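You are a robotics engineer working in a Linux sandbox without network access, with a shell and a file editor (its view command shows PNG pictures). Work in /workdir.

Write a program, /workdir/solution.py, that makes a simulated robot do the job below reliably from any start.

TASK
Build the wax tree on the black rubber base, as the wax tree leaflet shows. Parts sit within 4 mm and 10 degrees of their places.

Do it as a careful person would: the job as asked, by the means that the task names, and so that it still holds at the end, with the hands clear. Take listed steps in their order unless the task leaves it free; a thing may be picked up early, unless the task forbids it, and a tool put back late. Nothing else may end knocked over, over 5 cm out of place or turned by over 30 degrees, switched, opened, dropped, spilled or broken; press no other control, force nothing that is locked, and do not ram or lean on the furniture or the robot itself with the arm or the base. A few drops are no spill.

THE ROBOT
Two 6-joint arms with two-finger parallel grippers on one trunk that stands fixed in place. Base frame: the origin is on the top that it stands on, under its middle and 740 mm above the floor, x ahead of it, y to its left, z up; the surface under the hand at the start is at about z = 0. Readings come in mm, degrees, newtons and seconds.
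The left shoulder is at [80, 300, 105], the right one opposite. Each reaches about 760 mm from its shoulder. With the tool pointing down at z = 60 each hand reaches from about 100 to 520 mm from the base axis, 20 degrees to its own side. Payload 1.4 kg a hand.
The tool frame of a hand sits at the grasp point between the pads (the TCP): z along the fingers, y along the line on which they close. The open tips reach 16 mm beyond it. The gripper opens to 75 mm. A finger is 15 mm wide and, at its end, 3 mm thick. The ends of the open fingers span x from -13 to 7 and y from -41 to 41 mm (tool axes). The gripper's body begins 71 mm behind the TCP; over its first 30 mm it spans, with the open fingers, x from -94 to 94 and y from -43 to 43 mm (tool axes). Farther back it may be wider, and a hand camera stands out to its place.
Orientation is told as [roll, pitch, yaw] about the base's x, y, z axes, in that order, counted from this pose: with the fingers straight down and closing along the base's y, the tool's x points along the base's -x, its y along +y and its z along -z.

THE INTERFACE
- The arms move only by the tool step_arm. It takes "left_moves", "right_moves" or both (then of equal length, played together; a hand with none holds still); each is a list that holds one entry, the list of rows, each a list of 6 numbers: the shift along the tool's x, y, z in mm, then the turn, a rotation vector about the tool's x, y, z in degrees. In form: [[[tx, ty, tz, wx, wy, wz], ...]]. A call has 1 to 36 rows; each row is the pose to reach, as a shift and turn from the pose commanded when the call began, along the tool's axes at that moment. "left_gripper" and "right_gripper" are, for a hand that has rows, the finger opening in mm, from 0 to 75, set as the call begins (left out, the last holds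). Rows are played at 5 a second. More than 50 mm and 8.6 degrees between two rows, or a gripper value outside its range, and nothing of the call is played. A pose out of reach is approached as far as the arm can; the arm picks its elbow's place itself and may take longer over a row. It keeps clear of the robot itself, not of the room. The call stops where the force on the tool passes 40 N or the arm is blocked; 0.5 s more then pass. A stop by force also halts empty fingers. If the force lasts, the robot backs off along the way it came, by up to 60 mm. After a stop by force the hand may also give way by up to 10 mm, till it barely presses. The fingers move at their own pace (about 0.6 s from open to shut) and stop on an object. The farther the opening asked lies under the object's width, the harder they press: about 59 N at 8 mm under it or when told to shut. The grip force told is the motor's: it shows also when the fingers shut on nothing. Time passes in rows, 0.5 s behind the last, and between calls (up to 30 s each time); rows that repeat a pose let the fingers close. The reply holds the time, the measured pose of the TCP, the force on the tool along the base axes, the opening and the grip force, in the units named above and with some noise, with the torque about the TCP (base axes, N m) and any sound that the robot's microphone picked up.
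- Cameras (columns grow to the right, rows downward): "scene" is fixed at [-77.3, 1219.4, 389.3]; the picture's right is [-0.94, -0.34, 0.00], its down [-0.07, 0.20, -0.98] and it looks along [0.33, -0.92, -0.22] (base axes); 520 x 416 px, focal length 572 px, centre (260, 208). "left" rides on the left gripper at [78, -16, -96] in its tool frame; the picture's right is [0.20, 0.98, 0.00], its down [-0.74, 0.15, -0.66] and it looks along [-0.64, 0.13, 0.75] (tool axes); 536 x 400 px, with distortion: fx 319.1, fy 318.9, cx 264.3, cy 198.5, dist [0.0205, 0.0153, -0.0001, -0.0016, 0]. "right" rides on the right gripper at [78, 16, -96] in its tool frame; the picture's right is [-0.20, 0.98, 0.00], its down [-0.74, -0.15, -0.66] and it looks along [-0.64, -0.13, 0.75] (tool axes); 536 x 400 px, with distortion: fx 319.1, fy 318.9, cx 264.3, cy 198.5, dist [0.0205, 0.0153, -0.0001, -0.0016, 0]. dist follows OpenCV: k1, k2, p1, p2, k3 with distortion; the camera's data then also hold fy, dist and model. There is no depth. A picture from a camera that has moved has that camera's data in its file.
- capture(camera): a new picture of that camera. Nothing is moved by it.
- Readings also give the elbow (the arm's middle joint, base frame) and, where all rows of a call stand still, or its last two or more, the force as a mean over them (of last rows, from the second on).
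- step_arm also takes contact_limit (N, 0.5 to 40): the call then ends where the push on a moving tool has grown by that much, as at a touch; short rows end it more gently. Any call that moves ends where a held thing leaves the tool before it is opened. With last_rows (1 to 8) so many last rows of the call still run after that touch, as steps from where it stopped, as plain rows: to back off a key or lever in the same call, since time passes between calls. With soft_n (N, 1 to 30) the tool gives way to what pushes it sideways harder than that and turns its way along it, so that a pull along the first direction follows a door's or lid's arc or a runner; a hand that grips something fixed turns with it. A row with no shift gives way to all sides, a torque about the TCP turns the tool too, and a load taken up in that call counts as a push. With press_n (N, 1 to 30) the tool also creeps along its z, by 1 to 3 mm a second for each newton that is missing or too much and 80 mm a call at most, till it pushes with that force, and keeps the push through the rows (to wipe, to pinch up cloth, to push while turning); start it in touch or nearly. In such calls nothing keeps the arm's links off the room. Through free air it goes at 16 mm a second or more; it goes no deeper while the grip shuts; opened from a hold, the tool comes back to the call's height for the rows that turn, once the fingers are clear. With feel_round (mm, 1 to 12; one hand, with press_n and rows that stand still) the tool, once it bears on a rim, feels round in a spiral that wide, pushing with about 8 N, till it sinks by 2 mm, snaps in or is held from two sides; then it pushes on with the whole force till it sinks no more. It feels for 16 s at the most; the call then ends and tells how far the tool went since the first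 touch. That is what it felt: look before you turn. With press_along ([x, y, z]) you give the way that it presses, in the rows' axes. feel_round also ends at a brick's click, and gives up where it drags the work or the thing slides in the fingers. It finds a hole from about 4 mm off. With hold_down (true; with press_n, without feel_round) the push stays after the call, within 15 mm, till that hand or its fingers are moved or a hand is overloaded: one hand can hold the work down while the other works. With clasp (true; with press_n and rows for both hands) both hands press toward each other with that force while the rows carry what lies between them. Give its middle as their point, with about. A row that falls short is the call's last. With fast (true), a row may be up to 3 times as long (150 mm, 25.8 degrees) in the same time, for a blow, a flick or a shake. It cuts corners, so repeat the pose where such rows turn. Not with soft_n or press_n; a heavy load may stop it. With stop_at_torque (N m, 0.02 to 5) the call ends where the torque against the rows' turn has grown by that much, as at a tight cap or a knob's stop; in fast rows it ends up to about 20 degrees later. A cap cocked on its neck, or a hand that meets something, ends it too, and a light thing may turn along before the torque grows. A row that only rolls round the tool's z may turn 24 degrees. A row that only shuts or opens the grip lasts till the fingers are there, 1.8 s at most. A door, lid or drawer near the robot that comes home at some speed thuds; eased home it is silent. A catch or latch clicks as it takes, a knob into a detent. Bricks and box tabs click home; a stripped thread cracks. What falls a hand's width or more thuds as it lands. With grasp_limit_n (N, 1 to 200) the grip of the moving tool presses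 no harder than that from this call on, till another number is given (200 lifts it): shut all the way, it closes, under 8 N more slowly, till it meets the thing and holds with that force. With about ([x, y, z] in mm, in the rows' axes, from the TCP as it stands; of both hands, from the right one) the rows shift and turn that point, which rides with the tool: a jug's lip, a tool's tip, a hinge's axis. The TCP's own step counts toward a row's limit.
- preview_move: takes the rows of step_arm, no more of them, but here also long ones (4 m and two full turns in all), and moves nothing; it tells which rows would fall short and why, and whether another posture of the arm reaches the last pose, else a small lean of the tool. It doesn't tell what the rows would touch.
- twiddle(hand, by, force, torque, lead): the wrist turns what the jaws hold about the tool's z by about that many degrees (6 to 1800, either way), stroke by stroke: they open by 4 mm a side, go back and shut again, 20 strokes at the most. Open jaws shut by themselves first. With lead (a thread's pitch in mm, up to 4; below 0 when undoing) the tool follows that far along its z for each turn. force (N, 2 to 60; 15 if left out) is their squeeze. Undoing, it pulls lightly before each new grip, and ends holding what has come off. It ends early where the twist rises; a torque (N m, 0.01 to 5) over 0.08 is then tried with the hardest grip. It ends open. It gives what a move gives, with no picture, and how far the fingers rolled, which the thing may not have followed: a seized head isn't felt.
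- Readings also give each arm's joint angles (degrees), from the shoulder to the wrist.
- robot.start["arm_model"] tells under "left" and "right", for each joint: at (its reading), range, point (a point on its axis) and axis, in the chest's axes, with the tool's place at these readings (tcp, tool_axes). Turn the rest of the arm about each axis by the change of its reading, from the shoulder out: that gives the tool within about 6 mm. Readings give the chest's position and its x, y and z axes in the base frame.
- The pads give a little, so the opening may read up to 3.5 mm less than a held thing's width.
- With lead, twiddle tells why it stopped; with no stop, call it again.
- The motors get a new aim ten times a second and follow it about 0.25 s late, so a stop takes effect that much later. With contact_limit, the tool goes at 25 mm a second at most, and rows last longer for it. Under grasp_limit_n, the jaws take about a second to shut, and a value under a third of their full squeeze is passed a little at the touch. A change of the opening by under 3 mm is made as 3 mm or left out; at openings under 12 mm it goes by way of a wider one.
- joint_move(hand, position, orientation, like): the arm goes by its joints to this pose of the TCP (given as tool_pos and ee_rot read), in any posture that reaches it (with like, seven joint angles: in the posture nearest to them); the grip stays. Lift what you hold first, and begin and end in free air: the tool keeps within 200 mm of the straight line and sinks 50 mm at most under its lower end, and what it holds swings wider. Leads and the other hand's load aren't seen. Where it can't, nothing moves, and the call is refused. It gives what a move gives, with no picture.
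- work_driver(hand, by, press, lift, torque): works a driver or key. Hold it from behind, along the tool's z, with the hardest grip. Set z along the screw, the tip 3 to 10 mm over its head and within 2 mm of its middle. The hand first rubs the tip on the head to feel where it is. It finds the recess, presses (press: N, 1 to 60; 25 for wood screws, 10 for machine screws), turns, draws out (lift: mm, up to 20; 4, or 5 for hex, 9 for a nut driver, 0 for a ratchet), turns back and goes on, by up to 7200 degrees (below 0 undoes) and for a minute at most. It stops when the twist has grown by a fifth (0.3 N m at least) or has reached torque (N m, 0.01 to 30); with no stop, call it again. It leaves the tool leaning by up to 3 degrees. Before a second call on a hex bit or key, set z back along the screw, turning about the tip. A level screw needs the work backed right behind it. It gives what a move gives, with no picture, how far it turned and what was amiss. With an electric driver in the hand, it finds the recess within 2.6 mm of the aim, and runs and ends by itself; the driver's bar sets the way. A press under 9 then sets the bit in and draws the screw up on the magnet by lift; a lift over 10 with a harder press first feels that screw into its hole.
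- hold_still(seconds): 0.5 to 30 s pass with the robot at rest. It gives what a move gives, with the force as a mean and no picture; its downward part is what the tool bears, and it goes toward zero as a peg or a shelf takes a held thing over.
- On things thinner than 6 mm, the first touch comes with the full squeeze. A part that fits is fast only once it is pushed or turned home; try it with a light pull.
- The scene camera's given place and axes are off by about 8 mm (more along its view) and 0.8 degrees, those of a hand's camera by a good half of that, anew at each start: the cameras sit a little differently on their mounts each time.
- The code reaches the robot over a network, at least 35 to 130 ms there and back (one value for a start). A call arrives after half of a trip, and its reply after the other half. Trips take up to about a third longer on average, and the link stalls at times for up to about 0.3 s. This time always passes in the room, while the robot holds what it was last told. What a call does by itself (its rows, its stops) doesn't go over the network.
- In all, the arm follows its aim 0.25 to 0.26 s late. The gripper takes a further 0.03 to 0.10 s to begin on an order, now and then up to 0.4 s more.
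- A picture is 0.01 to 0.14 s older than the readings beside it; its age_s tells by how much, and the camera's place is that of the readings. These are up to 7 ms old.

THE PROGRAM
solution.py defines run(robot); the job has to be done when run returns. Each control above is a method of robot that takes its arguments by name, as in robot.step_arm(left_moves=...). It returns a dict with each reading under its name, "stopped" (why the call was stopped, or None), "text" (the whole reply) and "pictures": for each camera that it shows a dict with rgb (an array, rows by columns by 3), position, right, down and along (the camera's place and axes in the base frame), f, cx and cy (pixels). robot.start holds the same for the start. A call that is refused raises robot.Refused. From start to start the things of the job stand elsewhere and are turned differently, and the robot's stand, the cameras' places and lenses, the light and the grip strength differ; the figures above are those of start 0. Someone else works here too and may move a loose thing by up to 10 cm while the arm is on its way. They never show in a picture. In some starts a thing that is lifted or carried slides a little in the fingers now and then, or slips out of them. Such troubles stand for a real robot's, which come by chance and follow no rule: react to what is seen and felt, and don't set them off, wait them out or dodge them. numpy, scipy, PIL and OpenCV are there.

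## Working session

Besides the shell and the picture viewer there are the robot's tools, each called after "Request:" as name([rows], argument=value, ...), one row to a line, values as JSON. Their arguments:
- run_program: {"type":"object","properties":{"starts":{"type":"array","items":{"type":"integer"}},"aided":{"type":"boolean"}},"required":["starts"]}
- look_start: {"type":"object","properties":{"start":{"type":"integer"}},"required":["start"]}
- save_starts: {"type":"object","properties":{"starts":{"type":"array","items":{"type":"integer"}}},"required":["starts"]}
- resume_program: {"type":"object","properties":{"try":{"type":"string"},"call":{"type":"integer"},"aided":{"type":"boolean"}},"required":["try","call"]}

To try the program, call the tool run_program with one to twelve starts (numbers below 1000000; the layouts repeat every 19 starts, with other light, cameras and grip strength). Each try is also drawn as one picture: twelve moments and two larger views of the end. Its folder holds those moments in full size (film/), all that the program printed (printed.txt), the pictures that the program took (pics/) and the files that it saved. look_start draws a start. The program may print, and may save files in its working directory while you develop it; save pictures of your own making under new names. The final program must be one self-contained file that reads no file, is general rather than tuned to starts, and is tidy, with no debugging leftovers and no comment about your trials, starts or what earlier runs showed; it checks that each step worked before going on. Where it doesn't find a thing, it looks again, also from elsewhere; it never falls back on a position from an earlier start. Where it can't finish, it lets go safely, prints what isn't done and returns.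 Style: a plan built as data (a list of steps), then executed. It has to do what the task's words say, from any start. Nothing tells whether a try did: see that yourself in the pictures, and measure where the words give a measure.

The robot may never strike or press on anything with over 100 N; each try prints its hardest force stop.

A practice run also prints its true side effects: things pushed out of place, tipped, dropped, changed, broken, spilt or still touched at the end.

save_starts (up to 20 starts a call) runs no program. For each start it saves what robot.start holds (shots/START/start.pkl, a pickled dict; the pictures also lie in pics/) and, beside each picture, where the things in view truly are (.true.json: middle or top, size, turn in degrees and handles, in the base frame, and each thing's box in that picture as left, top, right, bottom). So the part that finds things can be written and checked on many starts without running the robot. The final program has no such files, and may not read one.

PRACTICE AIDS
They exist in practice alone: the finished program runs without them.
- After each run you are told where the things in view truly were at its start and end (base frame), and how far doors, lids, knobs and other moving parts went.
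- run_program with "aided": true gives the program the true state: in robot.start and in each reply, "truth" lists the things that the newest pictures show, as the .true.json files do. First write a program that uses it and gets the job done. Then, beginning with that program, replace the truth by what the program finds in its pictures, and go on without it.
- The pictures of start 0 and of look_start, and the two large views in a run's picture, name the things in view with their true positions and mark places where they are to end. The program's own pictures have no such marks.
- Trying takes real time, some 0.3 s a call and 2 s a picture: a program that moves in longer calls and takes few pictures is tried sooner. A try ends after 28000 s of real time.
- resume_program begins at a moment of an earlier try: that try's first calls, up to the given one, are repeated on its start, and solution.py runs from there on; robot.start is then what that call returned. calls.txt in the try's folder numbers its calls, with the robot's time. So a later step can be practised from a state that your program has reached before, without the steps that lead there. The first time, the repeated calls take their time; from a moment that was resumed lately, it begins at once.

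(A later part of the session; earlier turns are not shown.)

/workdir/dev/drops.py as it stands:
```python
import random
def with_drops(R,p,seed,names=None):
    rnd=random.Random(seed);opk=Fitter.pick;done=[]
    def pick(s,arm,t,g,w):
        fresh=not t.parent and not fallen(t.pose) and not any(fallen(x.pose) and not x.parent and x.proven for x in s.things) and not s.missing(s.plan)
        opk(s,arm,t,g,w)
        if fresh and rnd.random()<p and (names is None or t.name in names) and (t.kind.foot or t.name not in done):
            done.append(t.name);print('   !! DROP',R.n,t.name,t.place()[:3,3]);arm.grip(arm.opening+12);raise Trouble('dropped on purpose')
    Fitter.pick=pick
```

```bash
cd /workdir; wc -l src/*.py; cat dev/fresh.py; cat src/a_* src/b_* src/c_*
```

```text
   108 src/a_geometry.py
   168 src/b_shapes.py
   104 src/c_kinematics.py
   149 src/d_belief.py
   187 src/e_picture.py
   159 src/f_arm.py
   313 src/g_world.py
   223 src/h_pilot.py
   369 src/i_skills.py
   199 src/j_plan.py
  1979 total
exec(open('/workdir/dev/drops.py').read())
with_drops(R,0.4,int(R.start['left_tool_pos'][0]*10),('ring','crescent','drop'))
wax.run(R)
"""Builds the wax tree on the rubber base.

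The arms are soft and their readings are off by degrees, so all is done by eye: the outlines of the parts are fitted in
the hand cameras' pictures, one Kalman filter holds the parts' poses and the arms' errors, and a hand is nudged until the
part that it holds is seen to be in place. Lengths are in mm, angles in degrees.
"""
import itertools
from collections import Counter, namedtuple
from contextlib import suppress

import cv2
import numpy as np
from scipy.linalg import block_diag
from scipy.sparse.csgraph import dijkstra
from scipy.spatial import ConvexHull
from scipy.spatial.distance import cdist
from scipy.spatial.transform import Rotation


class Trouble(Exception):
    """A step did not work out."""


# ---------------------------------------------------------------- geometry

X, Y, Z = np.eye(3)
RAD = np.pi / 180
norm, inv = np.linalg.norm, np.linalg.inv


def unit(v):
    return v / np.maximum(norm(v, axis=-1, keepdims=True), 1e-9)


def wrap(angle, period=360):
    return (angle + period / 2) % period - period / 2


def heading(v):
    return np.arctan2(v[..., 1], v[..., 0]) / RAD


def shift(v):
    T = np.eye(4)
    T[:3, 3] = v
    return T


def turn(v):
    """The pose for a rotation vector, or a stack of poses for many."""
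    v = np.asarray(v, float) * RAD
    T = np.zeros(v.shape[:-1] + (4, 4))
    T[..., :3, :3], T[..., 3, 3] = cv2.Rodrigues(v)[0] if v.ndim == 1 else Rotation.from_rotvec(v).as_matrix(), 1
    return T


def motion(six):
    """The pose for a shift and a rotation vector."""
    T = turn(six[3:])
    T[:3, 3] = six[:3]
    return T


def six_of(T):
    return np.concatenate([T[..., :3, 3], Rotation.from_matrix(T[..., :3, :3]).as_rotvec() / RAD], axis=-1)


def carry(T, points):
    """Points moved by a pose, or by each pose of a stack."""
    if T.ndim == 2:
        return points @ T[:3, :3].T + T[:3, 3]
    return points @ T[:, :3, :3].transpose(0, 2, 1) + T[:, None, :3, 3]


def adjoint(T):
    """Takes a small motion told in the frame T into the frame that T is told in."""
    R, (x, y, z) = T[:3, :3], T[:3, 3]
    A = np.zeros((6, 6))
    A[:3, :3] = A[3:, 3:] = R
    A[:3, 3:] = np.array([[0, -z, y], [z, 0, -x], [-y, x, 0]]) @ R * RAD
    return A


def lean(T):
    """Angle between a pose's z and the z of its frame."""
    return np.arccos(np.clip(T[..., 2, 2], -1, 1)) / RAD


def fallen(T):
    return bool(lean(T) > 30)


def variance(sigmas):
    return np.diag(np.square(sigmas, dtype=float))


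def shift_variance(way):
    return np.pad(np.outer(way, way), (0, 3))


def level_variance(T, sigmas):
    """The covariance in the axes of T for deviations that are told along the table's axes."""
    back = block_diag(T[:3, :3].T, T[:3, :3].T)
    return back @ variance(sigmas) @ back.T


def grid(*axes):
    return np.array(list(itertools.product(*axes)), float)
# ---------------------------------------------------------------- solids

class Shape:
    """A solid made of convex pieces, each given by its corners."""

    def __init__(self, pieces):
        self.points = np.vstack(pieces)
        bounds = np.cumsum([0] + [len(piece) for piece in pieces])
        self.pieces = [slice(a, b) for a, b in zip(bounds, bounds[1:])]
        planes, ends, sides = [], [], []
        for piece in self.pieces:
            hull = ConvexHull(self.points[piece])
            normals = hull.equations[:, :3]
            face, other = np.repeat(np.arange(len(normals)), 3), hull.neighbors.ravel()
            crease = (face < other) & ((normals[face] * normals[other]).sum(1) < 1 - 1e-7)
            ends.append(hull.simplices[:, [[1, 2], [0, 2], [0, 1]]].reshape(-1, 2)[crease] + piece.start)
            sides.append(np.stack([normals[face[crease]], normals[other[crease]]], 1))
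            planes.append(np.unique(hull.equations.round(5), axis=0))
        self.ends, self.sides = np.vstack(ends), np.vstack(sides)
        self.planes = np.vstack(planes).astype(np.float32)
        self.first_planes = np.cumsum([0] + [len(p) for p in planes[:-1]])
        self.middle = (self.points.min(0) + self.points.max(0)) / 2
        self.radius = norm(self.points - self.middle, axis=1).max()

    def hit(self, eye, rays):
        """How far each ray goes from the eye till it meets the solid."""
        reach = np.full(len(rays), np.inf)
        to = self.middle - eye
        near = to @ to - (rays @ to) ** 2 < self.radius ** 2
        if near.any():
            rate = self.planes[:, :3] @ rays[near].T.astype(np.float32)
            rate[rate == 0] = 1e-9
            t = -(self.planes @ np.r_[eye, 1]).astype(np.float32)[:, None] / rate
            enter = np.maximum.reduceat(np.where(rate < 0, t, 0), self.first_planes)
            leave = np.minimum.reduceat(np.where(rate > 0, t, np.inf), self.first_planes)
            reach[near] = np.where(enter < leave, enter, np.inf).min(0)
        return reach

    def outline(self, eye, step):
        """Points on the pieces' outlines, `step` radians apart as the eye sees them, and their outward normals."""
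        a, b = self.points[self.ends[:, 0]], self.points[self.ends[:, 1]]
        on = (self.sides * (a - eye)[:, None]).sum(2).prod(1) < 0
        a, b = a[on], b[on]
        across = np.cross(unit(a - eye), unit(b - eye))
        outward = unit(across) * np.sign((across * self.sides[on].sum(1)).sum(1))[:, None]
        length = norm(across, axis=1)
        total = np.cumsum(length)
        at = np.arange(step / 2, length.sum() - 1e-9, step)
        i = np.searchsorted(total, at)
        share = ((total[i] - at) / length[i])[:, None]
        return a[i] * share + b[i] * (1 - share), outward[i]

    def wire(self, step):
        """Points along all edges, no farther apart than a step."""
        points = [np.linspace(a, b, 2 + int(norm(a - b) / step)) for a, b in self.points[self.ends]]
        return np.unique(np.vstack(points).round(3), axis=0)

    def distance(self, points):
        """A lower bound of each point's distance from the solid."""
        beyond = self.planes[:, :3] @ points.T.astype(np.float32) + self.planes[:, 3:]
        return np.min([piece.max(0) for piece in np.split(beyond, self.first_planes[1:])], axis=0)


def lathe(profile, sides=20):
    angles = np.arange(sides) * 2 * np.pi / sides
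    widen = 1 + (np.pi / sides) ** 2 / 6
    return np.array([[widen * r * np.cos(a), widen * r * np.sin(a), z] for r, z in profile for a in angles])


def slab(polygon, half):
    return np.array([[x, y, z] for x, z in polygon for y in (-half, half)])


def bevelled(outer, inner, half, bevel):
    return np.vstack([slab(outer, half - bevel), slab(inner, half)])


def arc(radius, height, angles):
    return np.c_[radius * np.sin(np.radians(angles)), height - radius * np.cos(np.radians(angles))]


def band(outer, inner, half, bevel):
    inset = unit(outer - inner) * bevel
    pairs = [slice(i, i + 2) for i in range(len(outer) - 1)]
    return [bevelled(np.r_[outer[p], inner[p]], np.r_[(outer - inset)[p], (inner + inset)[p]], half, bevel) for p in pairs]


# ---------------------------------------------------------------- the kit
# A part's frame has its origin at the part's lower end and its z upward along the tree; flat parts lie in its x-z plane.

Kind = namedtuple('Kind', 'colour shape balls period foot lying grips depth')
Grip = namedtuple('Grip', 'height width headings cost')
Kind.__doc__ = """balls: spheres that wrap it; period: the turn after which it looks the same (0: round); foot: its height
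where it is kept; lying: its tilts and rolls when it has fallen over; depth: how far it slides into or onto its seat."""

SPOKES = [turn(72 * k * Z) for k in range(5)]
CUP_CIRCLE = 31
ALL_ROUND = range(0, 360, 10)
SHEET = shift(44.5 * Z) @ turn(-60 * Y)  # the leaflet is told by the black disc in its lower right corner
SHEET_CORNERS = carry(SHEET, np.array([(-51, -85, 0), (251, -85, 0), (251, 335, 0), (-51, 335, 0)]))
LEAFLET = Shape([np.r_[SHEET_CORNERS, grid([168], (-85, 335), [0])]])


def peg(top):
    return lathe([(5, top - 12), (5, top - 1.5), (3.7, top)])


def stem(top):
    return lathe([(1.5, 0), (2.05, 0.7), (2.05, top)], 12)


def wheel_pieces():
    cup = lathe([(5, 0), (5, 12.4)], 16) + CUP_CIRCLE * Y
    spoke = carry(turn(-90 * X), lathe([(2.75, 7), (2.75, 28)], 12)) + 3 * Z
    return [lathe([(9.5, 0), (9.5, 46)], 28), peg(57)] + [carry(T, piece) for T in SPOKES for piece in (cup, spoke)]


def ring_pieces():
    angles = np.linspace(0, 360, 21)
    head = bevelled(grid((-5.56, 5.56), (34.94, 37.56)), grid((-5.15, 5.15), (35.35, 37.15)), 4.18, 0.41)
    return [stem(15.8), head] + band(arc(11.05, 25.84, angles), arc(8.73, 25.84, angles), 3.02, 0.69)


def crescent_pieces():
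    span = np.linspace(-1, 1, 13)
    return [stem(15.7)] + band(arc(11.51, 26.2, 110.9 * span), arc(7.49, 27.56, 102.5 * span), 2.91, 0.31)


def drop_pieces():
    side = [(6.79, 18.4), (8.6, 24.52), (7.15, 27.83)]
    polygon = np.array([(0, 14.17), (0, 37.74)] + side + [(-x, z) for x, z in side])
    return [stem(16.2), bevelled(polygon, polygon - 0.5 * unit(polygon - [0, 24]), 2.93, 0.5)]


def star_pieces():
    rays = [slab(np.r_[arc(16.6, 30.1, [a]), arc(7.5, 30.1, [a - 36, a + 36, a + 180])], 2.9) for a in range(180, 540, 72)]
    return [lathe([(9.5, 0), (9.5, 15.2)], 28), lathe([(4, 14), (4, 30)], 12)] + rays


def mirrored(balls):
    return np.array([(side * x, 0, z, radius) for x, z, radius in balls for side in ((-1, 1) if x else (0,))], float)


def pattern(colour, pieces, balls, face_height, widest_height, width):
    grips = [Grip(face_height, 6, (0, 180), 0), Grip(widest_height, width, (90, 270), 8)]
    return Kind(colour, Shape(pieces), mirrored(balls + [(0, 3, 3), (0, 10, 4)]), 180, 5, [(90, 0), (71, 90)], grips, 9)


KINDS = {
    'base': Kind('black', Shape([lathe([(55.2, 0), (55.2, 18)], 64), lathe([(14, 17), (9, 26)])]),
                 np.array([(0, 0, 15, 12)] + [(x, y, 7, 13) for x, y in arc(45, 0, range(0, 360, 24))]), 0, 0, [], [], 0),
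    'leaflet': Kind('black', Shape([carry(SHEET, lathe([(34.5, 0), (34.5, 0.1)], 48))]),
                    np.c_[np.vstack(np.linspace(SHEET_CORNERS[:3], SHEET_CORNERS[1:], 9)), [8] * 27], 360, 0, [], [], 0),
    'button': Kind('red', Shape([lathe([(3.8, 0), (4.95, 1.4), (4.95, 19)]), lathe([(9.5, 18), (9.5, 30)], 28), peg(41)]),
                   mirrored([(0, 6, 6.5), (0, 24, 11), (0, 36, 6)]), 0, 0, [(90, 0)],
                   [Grip(25, 19, ALL_ROUND, 0), Grip(32, 19, ALL_ROUND, 8)], 18),
    'wheel': Kind('red', Shape(wheel_pieces()),
                  np.array([(0, 0, z, 10.5) for z in (9, 19, 29, 40)] + [(0, 0, 52, 6)]
                           + [(*carry(T, CUP_CIRCLE * Y + 6 * Z), 7.5) for T in SPOKES]), 72, 0, [(120, 0)],
                  [Grip(34, 19, ALL_ROUND, 0), Grip(44, 19, ALL_ROUND, 5)], 11),
    'star': Kind('pink', Shape(star_pieces()), mirrored([(0, 8, 11), (6, 22, 7), (9, 33, 7), (0, 41, 6)]), 180, 0,
                 [(90, 0), (97, 35), (97, -35)],
                 [Grip(29, 7, (0, 180), 0), Grip(9, 19, (-22, 22, 158, 202), 8), Grip(33, 30, (90, 270), 20)], 11),
    'ring': pattern('blue', ring_pieces(), [(5.5, 21, 6), (5.5, 32, 6)], 28, 25.8, 22),
    'crescent': pattern('green', crescent_pieces(), [(8, 26, 5), (4, 19, 5)], 21.5, 26, 23),
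    'drop': pattern('yellow', drop_pieces(), [(4, 23, 5.5), (0, 32, 5.5)], 25, 24.5, 17),
}
BOARD = Shape([grid((-15, 15), (-15, 15), (0, 15.5))])  # the bit of its board round a pattern's stem
# ---------------------------------------------------------------- the arms' build
# Joints, from the foot out: swing, shoulder, elbow, wrist pitch, wrist side, roll.

FEET = {'left': (60, 300, 0), 'right': (60, -300, 0)}
LOWEST, HIGHEST = np.array([-145, -85, 25, -88, -88, -118]), np.array([145, 115, 173, 88, 88, 118])
STIFFNESS = np.array([80, 80, 80, 10, 10, 10]) * RAD  # N m for a degree
SWING, SHOULDER = np.eye(6)[:2]
FINGERS_DOWN = np.diag([-1.0, 1, -1, 1])
PINCH = np.array([-1, 0, 9])  # the point between the pads that holds a part


def finger(side):
    """A finger with its pad at y = 0, from sections of (front z, back x, back z, inner and outer y at front and back)."""
    sections = [(14.79, -5.99, 14.79, -0.36, 2.92, -0.36, 3.07), (-11.83, -30.14, -11.83, 0.91, 7.63, 0.91, 7.36),
                (-52.33, -82.61, -69.66, 2.84, 24.46, 3.67, 32.03), (-55, -80, -60, 2.97, 25.4, 3.2, 12)]
    corners = [[(6.4, a, z), (6.4, b, z), (x, c, back), (x, d, back)] for z, x, back, a, b, c, d in sections]
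    return Shape([np.array(a + b) * [1, side, 1] for a, b in zip(corners, corners[1:])])


FINGERS = {side: finger(side) for side in (-1, 1)}
PALM = Shape([slab([(9, -58), (-94, -69), (-94, -100), (9, -100)], 56)])
HAND = Shape([PALM.points, grid((60, 104), (-30, 30), (-84, -122)), grid((-120, 0), (-40, 40), (-100, -200))])
SELF_BALLS = np.array([(x, side * y, z, r) for side in (-1, 1)  # the robot keeps these off the axes of its own links
                       for x, y, z, r in [(84, 14, -115, 53), (-14, 45, -77, 62), (-4, 44, -6, 46)]])


def forward(joints):
    """The tool's pose in the frame of the foot, and the places of shoulder, elbow and the two wrist joints."""
    swing, shoulder, elbow, pitch, side, roll = np.moveaxis(np.radians(joints), -1, 0)[..., None]
    out, across = np.cos(swing) * X + np.sin(swing) * Y, np.cos(swing) * Y - np.sin(swing) * X

    def way(angle):
        return np.sin(angle) * out + np.cos(angle) * Z

    wrist, level = way(shoulder + elbow + pitch), way(shoulder + elbow + pitch + np.pi / 2)
    links = [105.05 * Z + 20 * out, 264 * way(shoulder), 252.24 * way(shoulder + elbow - 13.76 * RAD), 74 * wrist]
    knots = np.cumsum(np.stack(links, -2), -2)
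    z, sideways = np.cos(side) * wrist + np.sin(side) * across, np.cos(side) * across - np.sin(side) * wrist
    x, y = np.cos(roll) * level + np.sin(roll) * sideways, np.cos(roll) * sideways - np.sin(roll) * level
    T = np.zeros(x.shape[:-1] + (4, 4))
    T[..., :3, :] = np.stack([x, y, z, knots[..., 3, :] + 44 * x + 166.3 * z], -1)
    T[..., 3, 3] = 1
    return T, knots


def inverse(T):
    """The joints for tool poses in the frame of the foot; for a pose too far away the elbow is outside its range."""
    x, z = T[..., :3, 0], T[..., :3, 2]
    centre = T[..., :3, 3] - 44 * x - 166.3 * z - 105.05 * Z
    out = unit(centre * [1, 1, 0])
    across = np.cross(Z, out)
    slope = np.arctan2((z * out).sum(-1), z[..., 2]) % (2 * np.pi)
    level = np.cos(slope)[..., None] * out - np.sin(slope)[..., None] * Z
    roll = np.arctan2((x * np.cross(z, level)).sum(-1), (x * level).sum(-1))
    far, high = (centre * out).sum(-1) - 74 * np.sin(slope) - 20, centre[..., 2] - 74 * np.cos(slope)
    cosine = (far ** 2 + high ** 2 - 264 ** 2 - 252.24 ** 2) / (2 * 264 * 252.24)
    bend = np.arccos(np.clip(cosine, -1, 1))
    shoulder = np.arctan2(far, high) - np.arctan2(252.24 * np.sin(bend), 264 + 252.24 * cosine)
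    elbow = bend + 13.76 * RAD
    side = np.arcsin(np.clip((z * across).sum(-1), -1, 1))
    return np.stack([heading(out) * RAD, shoulder, elbow, slope - shoulder - elbow, side, roll], -1) / RAD


def leeway(joints):
    """About how many degrees are left till a joint's range ends or the hand meets its own arm."""
    T, knots = forward(joints)
    balls = np.einsum('...ij,kj->...ki', T[..., :3, :3], SELF_BALLS[:, :3]) + T[..., None, :3, 3] - knots[..., :1, :]
    left = np.minimum(joints - LOWEST, HIGHEST - joints).min(-1)
    for link, girth in (knots[..., 1:2, :] - knots[..., :1, :], 0), (-knots[..., :1, :], 11):
        along = np.clip((balls * link).sum(-1) / (link * link).sum(-1), 0, 1)[..., None]
        left = np.minimum(left, (norm(balls - along * link, axis=-1) - SELF_BALLS[:, 3] - girth).min(-1) / 3)
    return left


def jacobian(joints):
    """The tool's motion in its own axes for a degree of each joint."""
    T = forward(joints + 0.01 * np.eye(7, 6, -1))[0]
    return six_of(inv(T[0]) @ T[1:]).T / 0.01


def weight_torque(joints):
    T, knots = forward(joints + 0.01 * np.eye(7, 6, -1))
    energy = 9.81e-3 * (knots[..., 2] @ [0.7, 1.2, 0.725, 0.625] + 0.75 * T[:, 2] @ [-40, 0, -95, 1])
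    return (energy[1:] - energy[0]) / (0.01 * RAD)


def friction(joints):
    """By how many degrees each joint trails its aim, as it turns backward and as it turns forward."""
    load = weight_torque(joints) / STIFFNESS
    return np.array([0.45, 0.48, 0.5, 0.78, 0.66, 0.78]) + 0.15 * np.abs(load) + np.outer([-0.025, 0.025], load)


def raised(joints, height):
    """The joints that have the pads higher up; the hand tips as far as it must to get there."""
    pinch = forward(joints)[0] @ shift(PINCH)
    across = carry(turn(joints[0] * Z), Y) @ pinch[:3, :3]
    tips = np.arange(-30, 31, 2)
    options = inverse(shift(height * Z) @ pinch @ turn(np.outer(tips, across)) @ shift(-PINCH))
    return options[np.argmax(np.minimum(leeway(options), 3) - np.abs(tips) / 100)]


def grasp_pose(height, yaw, tilt):
    """The tool's pose when it pinches an upright axis at a height; a positive tilt lowers the camera."""
    return shift(height * Z) @ turn(np.multiply.outer(yaw, Z)) @ turn(np.multiply.outer(tilt, -Y)) @ FINGERS_DOWN @ shift(-PINCH)
```

```bash
cd /workdir; cat src/i_* src/j_*
```

```text
# ---------------------------------------------------------------- picking and putting

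Transfer = namedtuple('Transfer', 'cost arm thing grasp width seat', defaults=[None] * 5)
NO_TRANSFER = Transfer(np.inf)
Offset = namedtuple('Offset', 'beside height tilt twist')


def cheapest(transfers):
    return min(transfers, key=lambda transfer: transfer.cost, default=NO_TRANSFER)


class Seat(namedtuple('Seat', 'parent pose play datum', defaults=[180, None])):
    """Where a part belongs: a pose on another thing or on the table, and the twist that it may have there.
    With a datum, the pose counts as if the parent were in line with that thing."""

    @property
    def fineness(self):
        """The twist to aim for."""
        return 0.3 + self.play / 6

    def place(self):
        below = self.parent.place() if self.parent else np.eye(4)
        twist = Seat(None, below).offset(self.datum).twist if self.datum else 0
        return below @ turn(twist * Z) @ self.pose

    def turns(self, thing):
        """The seats in which a thing looks as it does in this one; if it sits there already, the nearest alone."""
        seats = [self._replace(pose=self.pose @ turn(yaw * Z)) for yaw in range(0, 360, thing.kind.period or 20)]
        if self.parent and thing.parent is self.parent:
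            return [min(seats, key=lambda seat: norm(seat.pose - thing.pose))]
        return seats

    def offset(self, thing):
        pose = inv(self.place()) @ thing.place()
        return Offset(norm(pose[:2, 3]), pose[2, 3], lean(pose), wrap(heading(pose[:3, 0]), thing.kind.period or 1))

    def distance(self, thing):
        return norm(self.offset(thing))

    def has_home(self, thing):
        """Whether a thing is all the way in, however it is twisted."""
        beside, height, tilt, _ = self.offset(thing)
        return max(beside, abs(height)) < 2.5 and tilt < 12

    def holds(self, thing):
        """Whether a thing sits within the 4 mm and 10 degrees that are asked for."""
        beside, height, tilt, twist = self.offset(thing)
        return np.hypot(beside, height) < 4 and max(tilt, abs(twist)) < 10


class Fitter(Pilot):
    """Takes parts and sets them into their seats."""

    WIDE, NARROW = 24, 12  # how much wider than a part the fingers open
    SQUEEZE, TOUCH = 30, 4  # N
    CREEP = [0.2, 0.05, 0.2, 0.4, 1, 0.4]  # how a part may shift between the pads as it is pulled or pushed

    def hold_costs(self, arm, poses, opening, balls):
        """How awkward it is to work in each pose; infinite where it can't be done."""
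        joints = arm.solve(poses)
        costs, left = np.full(poses.shape[:-2], np.inf), leeway(joints)
        can = left > 4
        if can.any():
            clear, corners = self.clearance(arm, joints[can], opening, balls, False), self.corners(arm, joints[can], opening, False)
            body, scrape = carry(poses[can], HAND.points)[..., 2].min(1), (self.ground.height(corners) - corners[..., 2]).max(1)
            wants = np.maximum([9 - clear, 40 - body, scrape, 25 - self.room(corners), 80 - joints[can][:, 2]], 0)
            cost = (30 / left[can] + [1 / 3, 1 / 60, 1 / 3, 1 / 15, 1 / 150] @ wants ** 2
                    + 3 * (norm(poses[can][:, :3, 3] - arm.stand[:3, 3], axis=1) / 400) ** 4)
            costs[can] = np.where((clear > 1) & (body > 2), cost, np.inf)
        return costs

    def gape(self, thing, width):
        return width + (self.NARROW if thing.parent or fallen(thing.pose) else self.WIDE)

    @staticmethod
    def grips(kind, place):
        """For each way to grip a part at a place: the width, the tool's poses, and how awkward each of them is."""
        for grip in kind.grips:
            yaws, tilts = grid(grip.headings, range(-120, 121, 3) if fallen(place) else range(-60, 76, 5)).T
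            yield grip.width, place @ grasp_pose(grip.height, yaws, tilts), grip.cost + np.minimum(((tilts - 22) / 14) ** 2, 25)

    @staticmethod
    def grabs(kind, place):
        """Like `grips`, for taking a fallen part from above at any angle, which is good enough to shift it."""
        points, choices = carry(place, kind.shape.wire(2)), grid((0, 180), range(-30, 31, 15))
        for slant in range(-75, 91, 15):
            frame = shift(carry(place, kind.grips[0].height * Z)) @ turn((heading(place[:3, 2]) + slant) * Z)
            along, across, _ = carry(inv(frame), points).T
            low, high = np.percentile(across[np.abs(along) < 6], [0, 100])
            poses = frame @ shift((low + high) / 2 * Y) @ grasp_pose(0, *choices.T)
            yield high - low, poses, abs(slant) / 8 + (choices[:, 1] / 20) ** 2

    def transfers(self, thing, place, seats, grips=None):
        """For each seat the easiest way to get a thing into it from a place with one grasp; the tips keep off the ground."""
        best, balls, heights = [NO_TRANSFER] * len(seats), self.obstacles([thing]), carry(place, thing.kind.shape.points)[:, 2]
        for arm, (width, poses, costs) in itertools.product(self.arms, grips or self.grips(thing.kind, place)):
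            gape = self.gape(thing, width)
            tips = carry(poses, grid((-7, 7), (-gape / 2, gape / 2), [15.3]))[..., 2].min(1)
            rise = np.maximum(heights.min() + min(0.13 * np.ptp(heights), 3) - tips, 0)
            grasps = inv(place) @ (poses + np.multiply.outer(rise, shift(Z) - np.eye(4)))
            costs = np.where(np.abs(poses[:, 2, 1]) < 0.2, costs + rise + self.hold_costs(arm, place @ grasps, gape, balls), np.inf)
            for tried in thing.tries if np.allclose(place, thing.place()) else ():
                alike = np.einsum('nij,ij->nj', grasps[:, :3, 1:3], tried[:3, 1:3]) ** 8
                costs += alike[:, 0] * (8 * alike[:, 1] + 30 * fallen(place))
            can = np.isfinite(costs)
            if can.any():
                best = [cheapest([rival, self.delivery(arm, thing, grasps[can], costs[can], width, seat, balls)])
                        for rival, seat in zip(best, seats)]
        return best

    def delivery(self, arm, thing, grasps, costs, width, seat, balls):
        """The best of some grasps for working at a seat."""
        turns = seat.turns(thing)
        poses = np.array([turned.place() for turned in turns])[:, None] @ grasps
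        costs = costs + self.hold_costs(arm, poses, width + self.NARROW, balls)
        way, grasp = np.unravel_index(costs.argmin(), costs.shape)
        return Transfer(costs.min(), arm, thing, grasps[grasp], width, turns[way])

    def rests(self, thing, pose):
        """Seats on free spots of the table that have a thing as in a pose, but at all headings."""
        balls, shape = self.obstacles([thing] + self.borne(thing)), thing.kind.shape
        pose = shift(-np.r_[carry(pose, shape.middle)[:2], carry(pose, shape.points)[:, 2].min()]) @ pose
        points, seats = Ground.POINTS, []
        space = np.min([self.ground.margins, self.room(points[:, None]) - 40,
                        (cdist(points, balls[:, :3]) - balls[:, 3]).min(1)], axis=0) - shape.radius
        merits = np.minimum(space, 40) - np.abs(points[:, 0] - 320) / 8 - norm(points - thing.middle(), axis=1) / 20
        for _ in range(4):
            if space.max() > 8:
                spot = points[space > 8][merits[space > 8].argmax()]
                seats += [Seat(None, shift(spot) @ turn(yaw * Z) @ pose) for yaw in range(0, 360, 30)]
                space[norm(points - spot, axis=1) < 100] = 0
        return seats

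    def relay(self, thing, seats):
        """The transfer to the place on the table from which a thing is best brought to one of its seats."""
        kind, place = thing.kind, thing.place()

        def sequel(pose):
            if kind.foot:  # a pattern ends up on its face
                pose = shift([*pose[:2, 3], 3]) @ turn((heading(pose[:3, 2]) + 90) * Z) @ turn(90 * X)
            return cheapest(self.transfers(thing, pose, seats)).cost + 100 * bool(kind.foot and not fallen(place))

        firsts = self.transfers(thing, place, self.rests(thing, place), fallen(place) and self.grabs(kind, place))
        return cheapest(first._replace(cost=first.cost + sequel(first.seat.pose)) for first in firsts if first.cost < np.inf)

    def servo(self, arm, look, goal, point, tolerance, patience=30):
        """Nudges an arm till `look()` shows it in the posture `goal()`. The tolerance widens as the tries go by."""
        least = np.inf
        for tries in range(patience):
            look()
            rates = arm.strictness(point, tolerance)
            error = norm(rates @ (goal() - arm.joints))
            least = min(least, error)
            if least > 3 + 40 / (1 + tries) and tries > 3:
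                break
            if error < 1.3 + 1.5 * tries / patience or not arm.mend(goal(), rates):
                return
        raise Trouble(f'the {arm.side} hand does not come to rest at its goal')

    def confirm(self, arms, *things):
        """Looks with some arms, makes sure that their pictures do not speak against some things, and gives all that they show."""
        judged, seen = [], []
        for arm in arms:
            verdicts = self.look(arm, steady=seen)
            judged += verdicts
            seen += filter(verdicts.get, verdicts)
        for thing in things:
            if thing not in seen and (thing in judged or thing not in self.things):
                raise Trouble(f'the {thing.name} is not where it should be')
        return seen

    def eye(self, arms, target, *things):
        """Like `confirm`, but the target, or some of the stack that it belongs to, has to be seen."""
        if not any(seen.stack()[-1] is target.stack()[-1] for seen in self.confirm(arms, target, *things)):
            self.judge(target.stack()[-1], False, arms[0].camera.place()[:3, 3])
            raise Trouble(f'the {target.name} is not in sight')

    def shake(self, thing):
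        """Allows for what a touch may have done to a thing and to all below it."""
        for each in thing.stack():
            each.loosen(self.jolt(each) * (0.05 if each.parent else 0.005))

    def approach(self, arm, thing, grasp, width):
        """Brings the open fingers down round a thing."""
        def goal(height):
            return raised(arm.solve(thing.place() @ grasp), height)

        thing.tries.append(grasp)
        self.travel(arm, goal(65), self.gape(thing, width))
        for look, height in (self.confirm, 32), (self.eye, 3):
            look([arm], thing)
            arm.glide(goal(height), pace=0.6)

    def seize(self, arm, thing, grasp, width):
        """Shuts the fingers on the thing between them; on the tree it does so gently."""
        self.servo(arm, lambda: self.confirm([arm], thing), lambda: arm.solve(thing.place() @ grasp), PINCH,
                   [0.4, 0.4, 1.5, 0.8, 0.8, 2] if thing.parent else [0.9, 0.9, 1.5, 2, 2, 3])
        arm.grip(0, grasp_limit_n=self.TOUCH if thing.parent else self.SQUEEZE)
        self.shake(thing)
        askew = fallen(thing.place())  # such a thing may swing round between the pads
        if not (2 if askew else width - 4) < arm.opening < width + 4:
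            arm.grip(self.gape(thing, width))
            raise Trouble(f'the fingers did not close on the {thing.name}')
        thing.attach(arm.tool)
        arm.held, arm.deliveries = thing, 0
        thing.loosen(self.slide(thing, [1.5, 1.5, 1, 10, 5, 10] if askew else [0.4, 1.2, 0.4, 2, 1.5, 3]))
        self.confirm([arm], thing)

    def pick(self, arm, thing, grasp, width):
        seated = bool(thing.parent)
        self.approach(arm, thing, grasp, width)
        self.seize(arm, thing, grasp, width)
        if seated:
            arm.grip(0, grasp_limit_n=self.SQUEEZE)
        arm.lift(55)
        thing.loosen(self.slide(thing, self.CREEP))
        self.confirm([arm], thing)

    def move(self, arm, thing, grasp, width, seat):
        self.pick(arm, thing, grasp, width)
        self.deliver(arm, [seat])

    def straighten(self, arm, thing, grasp, width, seat):
        """Turns a part in its seat till it is in line, unless a close look shows that it is."""
        self.approach(arm, thing, grasp, width)
        self.confirm([arm], thing)
        if abs(seat.offset(thing).twist) > seat.play:
            (self.square if thing.kind.foot else self.turn_back)(arm, thing, grasp, width, seat)
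        self.leave([arm], thing)

    def square(self, arm, thing, grasp, width, seat):
        """Lets the pads bring a pattern into line without gripping it."""
        self.servo(arm, lambda: self.look(arm), lambda: arm.solve(seat.place() @ grasp), PINCH, [0.6, 0.6, 1.5, 1.5, 1.5, 1.5])
        for opening in width + 4, width, width + 4, self.gape(thing, width):
            arm.grip(opening, grasp_limit_n=self.TOUCH)
        thing.pose = seat.pose
        thing.loosen(2 * self.jolt(thing))

    def turn_back(self, arm, thing, grasp, width, seat):
        self.seize(arm, thing, grasp, width)
        place = shift(Z / 2) @ seat.place()
        with suppress(Trouble):
            self.servo(arm, lambda: self.look(arm), lambda: arm.solve(place @ inv(thing.pose)), thing.pose[:3, 3],
                       [0.5, 0.5, 1, 0.6, 0.6, seat.fineness])
        self.release(arm, seat)

    def deliver(self, arm, seats):
        """Brings the held thing to the easiest of some seats. If this grasp is no good for that, it goes on the table."""
        thing = arm.held

        def best(choices):
            return cheapest(self.delivery(arm, thing, inv(thing.pose)[None], 0, arm.opening, seat, self.obstacles(self.load(arm)))
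                            for seat in choices)

        arm.deliveries += 1 + len(thing.misses)
        transfer = best(seats if arm.deliveries < 4 else [])
        if transfer.cost == np.inf and arm.deliveries > 1:
            transfer = best(self.rests(thing, np.eye(4)))
        if transfer.cost == np.inf and arm.deliveries > 1:
            transfer = best(self.rests(thing, thing.place()))
        if transfer.cost == np.inf:
            raise Trouble(f'the {thing.name} sits badly in the hand')
        if transfer.seat.parent:
            self.put(arm, transfer.seat)
        else:
            self.lay(arm, transfer.seat)

    def release(self, arm, seat):
        """Lets go in two stages, so that the part sinks into its seat between the pads."""
        thing = arm.held
        for opening in arm.opening + np.array([3.3, self.NARROW]):
            arm.grip(opening)
        arm.held = None
        thing.attach(seat.parent)
        thing.pose = shift((seat.pose - thing.pose)[2, 3] * Z) @ thing.pose
        thing.loosen(variance([0.3, 0.3, 2, 3, 3, 3] if seat.parent else [1.5, 1.5, 1.5, 3, 3, 3]))

    def leave(self, arms, thing):
        """Takes the first arm's open hand off a part on the tree, and sees how the part sits."""
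        self.shake(thing.parent)
        self.confirm(arms)
        arms[0].lift(50)
        self.shake(thing)
        for below in thing.stack()[1:-1]:
            below.come_to_rest()
        self.eye(arms, thing.parent, thing)

    def lose(self, arm, seats):
        """Gives up the thing that has left a hand. If it was over a seat, it is looked for there first."""
        thing, arm.held = arm.held, None
        for seat in sorted(seats, key=lambda seat: seat.distance(thing))[:1]:
            if seat.offset(thing).beside < 5:
                thing.attach(seat.parent)
                thing.pose, thing.misses = seat.pose, [Z]
                return
        self.forget(thing)

    def lay(self, arm, seat):
        """Lays the held thing down on the table."""
        self.travel(arm, raised(arm.solve(seat.pose @ inv(arm.held.pose)), 45))
        self.look(arm)
        arm.glide(raised(arm.solve(seat.pose @ inv(arm.held.pose)), 2), pace=0.4, straight=True)
        arm.held.tries.clear()
        self.release(arm, seat)
        arm.lift(55)
        self.look(arm)

    def put(self, arm, seat):
        """Lines the held part up over its seat, lowers it well into it, and lets go. The tree is loose and bears no push."""
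        thing, depth = arm.held, arm.held.kind.depth

        def tip():
            return thing.pose[:3, 3]

        def entry():
            return arm.solve(seat.place() @ shift((depth - 1) * Z) @ inv(thing.pose))

        def gap():
            """How far over the rim the part is lined up; the longer the arm's lever, the more its nudges stray."""
            return max(arm.rates(tip())[2, 1] ** 2 / 12, 3)

        def hover(extra=0):
            return entry() + SHOULDER * (1 + gap() + extra) / arm.rates(tip())[2, 1]

        def height():
            return seat.offset(thing).height

        def look():
            self.eye(eyes, seat.parent, thing)

        def feel():
            thing.loosen(self.slide(thing, self.CREEP))
            self.shake(seat.parent)
            look()

        def enter():
            self.servo(arm, look, hover, tip(), [0.25, 0.25, gap() / 2, 1.3, 1.3, seat.fineness])
            above, level = arm.joints, seat.place()
            for _ in range(3):
                arm.sink(tip(), height() - depth + 4.2)
                feel()
                beside = seat.offset(thing).beside
                tipped = lean(inv(level) @ seat.place()) * bool(thing.kind.foot)  # a stem on a cup's rim tips the wheel
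                if height() < depth - max(1.5 + 2 * tipped, 2.5) and beside < 2.5:
                    return True
                if beside > (0.9 if height() > depth - 1.2 else 2.5) or tipped > 0.9:
                    break
            arm.nudge((above - arm.joints) * SHOULDER)
            feel()
            return False

        self.travel(arm, raised(entry(), 45))
        self.confirm([arm], thing, seat.parent)
        eyes = [arm] + self.watch(arm, carry(seat.place(), (depth + 5) * Z), entry())
        look()
        arm.glide(hover(gap()), pace=0.6, straight=True)
        if not any(enter() for _ in range(4)):
            raise Trouble(f'the {thing.name} does not find its seat')
        for force in [] if thing.kind.foot else [0, 2, 6]:
            if height() < 3.5:
                break
            way = arm.rates(tip())[:3, 1]
            if not force and (height() - 2) * norm(way[:2]) < -way[2]:
                arm.sink(tip(), height() - 2)
            else:
                arm.press(raised(arm.joints, 1 - height()), tip(), force)
            feel()
        self.release(arm, seat)
        self.leave(eyes, thing)
# ---------------------------------------------------------------- the job

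Step = namedtuple('Step', 'title part count level seats play')
Step.__doc__ = """Sets some parts of one kind. The seats are poses on the part of the trunk at that level, where the base is
at 0. A part that is twisted by more than the play gets straightened."""

CUPS = [spoke @ shift([0, CUP_CIRCLE, 3.4]) for spoke in SPOKES]
PLAN = [
    Step('set the sprue button into the base', 'button', 1, 0, [shift(8.1 * Z)], 60),
    Step('set the first wheel on the button', 'wheel', 1, 1, [shift(30 * Z) @ turn(yaw * Z) for yaw in range(0, 72, 6)], 8),
    Step('set the rings into the first wheel', 'ring', 5, 2, CUPS, 8.5),
    Step('set the second wheel on the first', 'wheel', 1, 2, [shift(46 * Z)], 4),
    Step('set the crescents into the second wheel', 'crescent', 5, 3, CUPS, 8.5),
    Step('set the third wheel on the second', 'wheel', 1, 3, [shift(46 * Z)], 4),
    Step('set the drops into the third wheel', 'drop', 5, 4, CUPS, 8.5),
    Step('set the star on top', 'star', 1, 4, [shift(46 * Z) @ spoke for spoke in SPOKES], 7),
]


class Builder(Fitter):
    """Works through a plan, and sets right what goes wrong on the way."""

    AWKWARD = 90  # a transfer that costs more may be better made by way of the table
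    SPARE_TRIES, TOUCH_UPS, DEAD_ENDS = 25, 2, 3

    def __init__(self, robot, plan):
        super().__init__(robot)
        self.plan, self.touch_ups, self.dead_ends = plan, Counter(), Counter()

    def trunk(self):
        """The base and the parts that are stacked on its axis, from below."""
        bases = sorted(self.loose('base'), key=lambda base: (len(self.borne(base)), len(base.sights)))[-1:]
        parts = [thing for base in bases for thing in self.borne(base) if not thing.kind.foot]
        return bases + sorted(parts, key=lambda thing: len(thing.stack()))

    def seats(self, step):
        """A step's seats. All along the trunk they are in line with the first wheel."""
        trunk = self.trunk()
        return [Seat(parent, pose, step.play, trunk[2] if step.count == 1 and step.level > 2 else None)
                for parent in trunk[step.level:][:1] for pose in step.seats]

    def cover(self, step):
        """The parts of the trunk that lie over a step's parts."""
        return self.trunk()[step.level + 1 + (step.count == 1):]

    def sitting(self, step):
        """The parts that a step has set so far, with their seats."""
        seats = self.seats(step)
        return {thing: min(seats, key=lambda seat: seat.distance(thing))
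                for thing in self.things if seats and thing.parent is seats[0].parent and thing.name == step.part}

    def free(self, step):
        taken = self.sitting(step).values()
        return [seat for seat in self.seats(step) if len(taken) < step.count and not any(seat.pose is each.pose for each in taken)]

    def holds(self, step):
        return sum(seat.holds(thing) for thing, seat in self.sitting(step).items()) == step.count

    def askew(self, step):
        """The parts of a step that are worth setting right, with their seats. One that is not home gets twice the tries."""
        return {thing: seat for thing, seat in self.sitting(step).items() if not self.cover(step)
                and self.touch_ups[thing] < self.TOUCH_UPS * (abs(seat.offset(thing).twist) > step.play if seat.has_home(thing) else 2)}

    def supply(self, step):
        """The parts off the tree that may serve in a step. A wheel that bears patterns belongs to their tier."""
        patterns = [each.part for each in self.plan if each.level == step.level + 1]
        things = [thing for thing in self.things if thing.name == step.part and thing.proven and not thing.stack()[1:]]
        return ([thing for thing in things if any(each.name in patterns for each in self.borne(thing))]
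                or [thing for thing in things if not self.borne(thing)])

    def missing(self, steps):
        """What has yet to be found for some steps."""
        wanted = Counter(['base'] + [step.part for step in steps for _ in range(step.count)])
        return wanted - Counter(thing.name for thing in self.things if thing.proven and (thing.parent or not thing.misses))

    def outlook(self, step, seat):
        """How awkward the patterns of the later steps will be if this step's part goes into a seat."""
        cost = 0
        for later in self.plan:
            if later.count > 1 and self.loose(later.part):
                parts = sorted(self.loose(later.part), key=lambda thing: thing.pose[0, 3])
                thing, tier = parts[len(parts) // 2], seat.pose @ shift(46 * (later.level - step.level - 1) * Z)
                transfers = self.transfers(thing, thing.pose, [Seat(seat.parent, tier @ pose) for pose in later.seats])
                cost += sum(min(transfer.cost, 60) ** 2 / 30 for transfer in transfers)
        return cost

    def choose(self, step, things, seats):
        """The next transfer: the easiest where there is a choice, and the hardest first where all have to be made."""
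        table = [self.transfers(thing, thing.place(), seats) for thing in things]
        by_seat, by_thing = ([best for best in map(cheapest, rows) if best.cost < self.AWKWARD] for rows in (zip(*table), table))
        if not by_seat or all(fallen(thing.pose) and thing.kind.foot for thing in things):
            return cheapest(sum(table, []) + [self.relay(thing, seats) for thing in things])
        if step.count > 1:
            return max(by_seat + by_thing, key=lambda transfer: transfer.cost)
        return min(by_seat, key=lambda transfer: transfer.cost + (len(by_seat) > 1 and self.outlook(step, transfer.seat)))

    def places_for(self, thing, steps):
        return [seat for step in steps if thing in self.supply(step) and not self.cover(step) for seat in self.free(step)]

    def bring(self, step):
        """Brings one of a step's parts; what covers its seats has to come off first."""
        transfer = NO_TRANSFER
        if self.supply(step) and self.cover(step):
            top = self.cover(step)[-1]
            transfer = cheapest(self.transfers(top, top.place(), self.rests(top, np.eye(4))))
        elif self.supply(step) and self.free(step):
            transfer = self.choose(step, self.supply(step), self.free(step))
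        if transfer.cost == np.inf:
            self.dead_ends[step.title] += 1
            raise Trouble(f'no way is seen to {step.title}')
        self.move(*transfer[1:])

    def touch_up(self, step):
        """Sets one of a step's parts right, if that is called for and can be done. Tells whether it was."""
        for thing, seat in self.askew(step).items():
            home, grips = seat.has_home(thing), list(self.grips(thing.kind, thing.place()))
            transfer, = self.transfers(thing, thing.place(), [seat], grips[:1] if home and thing.kind.foot else grips)
            if transfer.cost < (self.AWKWARD if home else np.inf):
                self.touch_ups[thing] += 1
                (self.straighten if home else self.move)(*transfer[1:])
                return True
        return False

    def advance(self, steps):
        """Makes the next move that some steps need. Tells whether they need none."""
        due = [step for step in steps if len(self.sitting(step)) < step.count][:1]
        for arm in self.arms:
            if arm.held:
                self.deliver(arm, self.places_for(arm.held, due))
                return False
        for step in due:
            self.bring(step)
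        return not due and not any(map(self.touch_up, steps))

    def recover(self):
        """Gets the hands clear after a mishap, and feels whether they still hold anything."""
        for arm in self.arms:
            if arm.held:
                arm.grip(0)
                arm.held.loosen(self.jolt(arm.held))
                if arm.opening < 2:
                    self.lose(arm, self.places_for(arm.held, self.plan))
            balls = self.obstacles(self.load(arm))
            if self.clearance(arm, arm.joints[None], arm.opening, balls)[0] < 15 or arm.tool.place()[2, 3] < 70:
                arm.lift(45)
            self.look(arm, explore=True)

    def persist(self, action, tries):
        """Repeats an action till it succeeds, and recovers from its troubles. Tells whether it did."""
        for _ in range(tries):
            try:
                if action():
                    return True
            except (Trouble, self.robot.Refused) as trouble:
                print(f'Trying again: {trouble}.')
                with suppress(Trouble, self.robot.Refused):
                    self.recover()
        return False

    def take_stock(self):
        self.survey(lambda: self.loose('leaflet') and not self.missing(self.plan))
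        return not self.missing(self.plan)

    def do(self, steps):
        """Does the last of some steps, and sees to it that the earlier ones still hold."""
        def attempt():
            hopeful = [step for step in steps if self.dead_ends[step.title] < self.DEAD_ENDS]
            self.survey(lambda: not self.missing(hopeful), self.MOST_VIEWS // (3 if any(map(self.supply, hopeful)) else 1))
            return self.advance(hopeful)

        return self.persist(attempt, steps[-1].count + self.SPARE_TRIES)

    def withdraw(self):
        """Puts down what a hand still holds, and folds the arms."""
        for arm in self.arms:
            if arm.held:
                self.deliver(arm, [])
            self.travel(arm, TUCKED)
        return True

    def build(self):
        """Gives the steps that are not done."""
        for arm in self.arms:
            arm.settle()
            self.look(arm, explore=True)
        self.persist(self.take_stock, 3)
        for count in range(1, len(self.plan) + 1):
            if not self.do(self.plan[:count]):
                break
        self.persist(self.withdraw, 4)
        return [step for step in self.plan if not self.holds(step)]


def run(robot):
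    undone = Builder(robot, PLAN).build()
    for step in undone:
        print(f'Not done: {step.title}.')
    if not undone:
        print('The wax tree stands as the leaflet shows it.')
```

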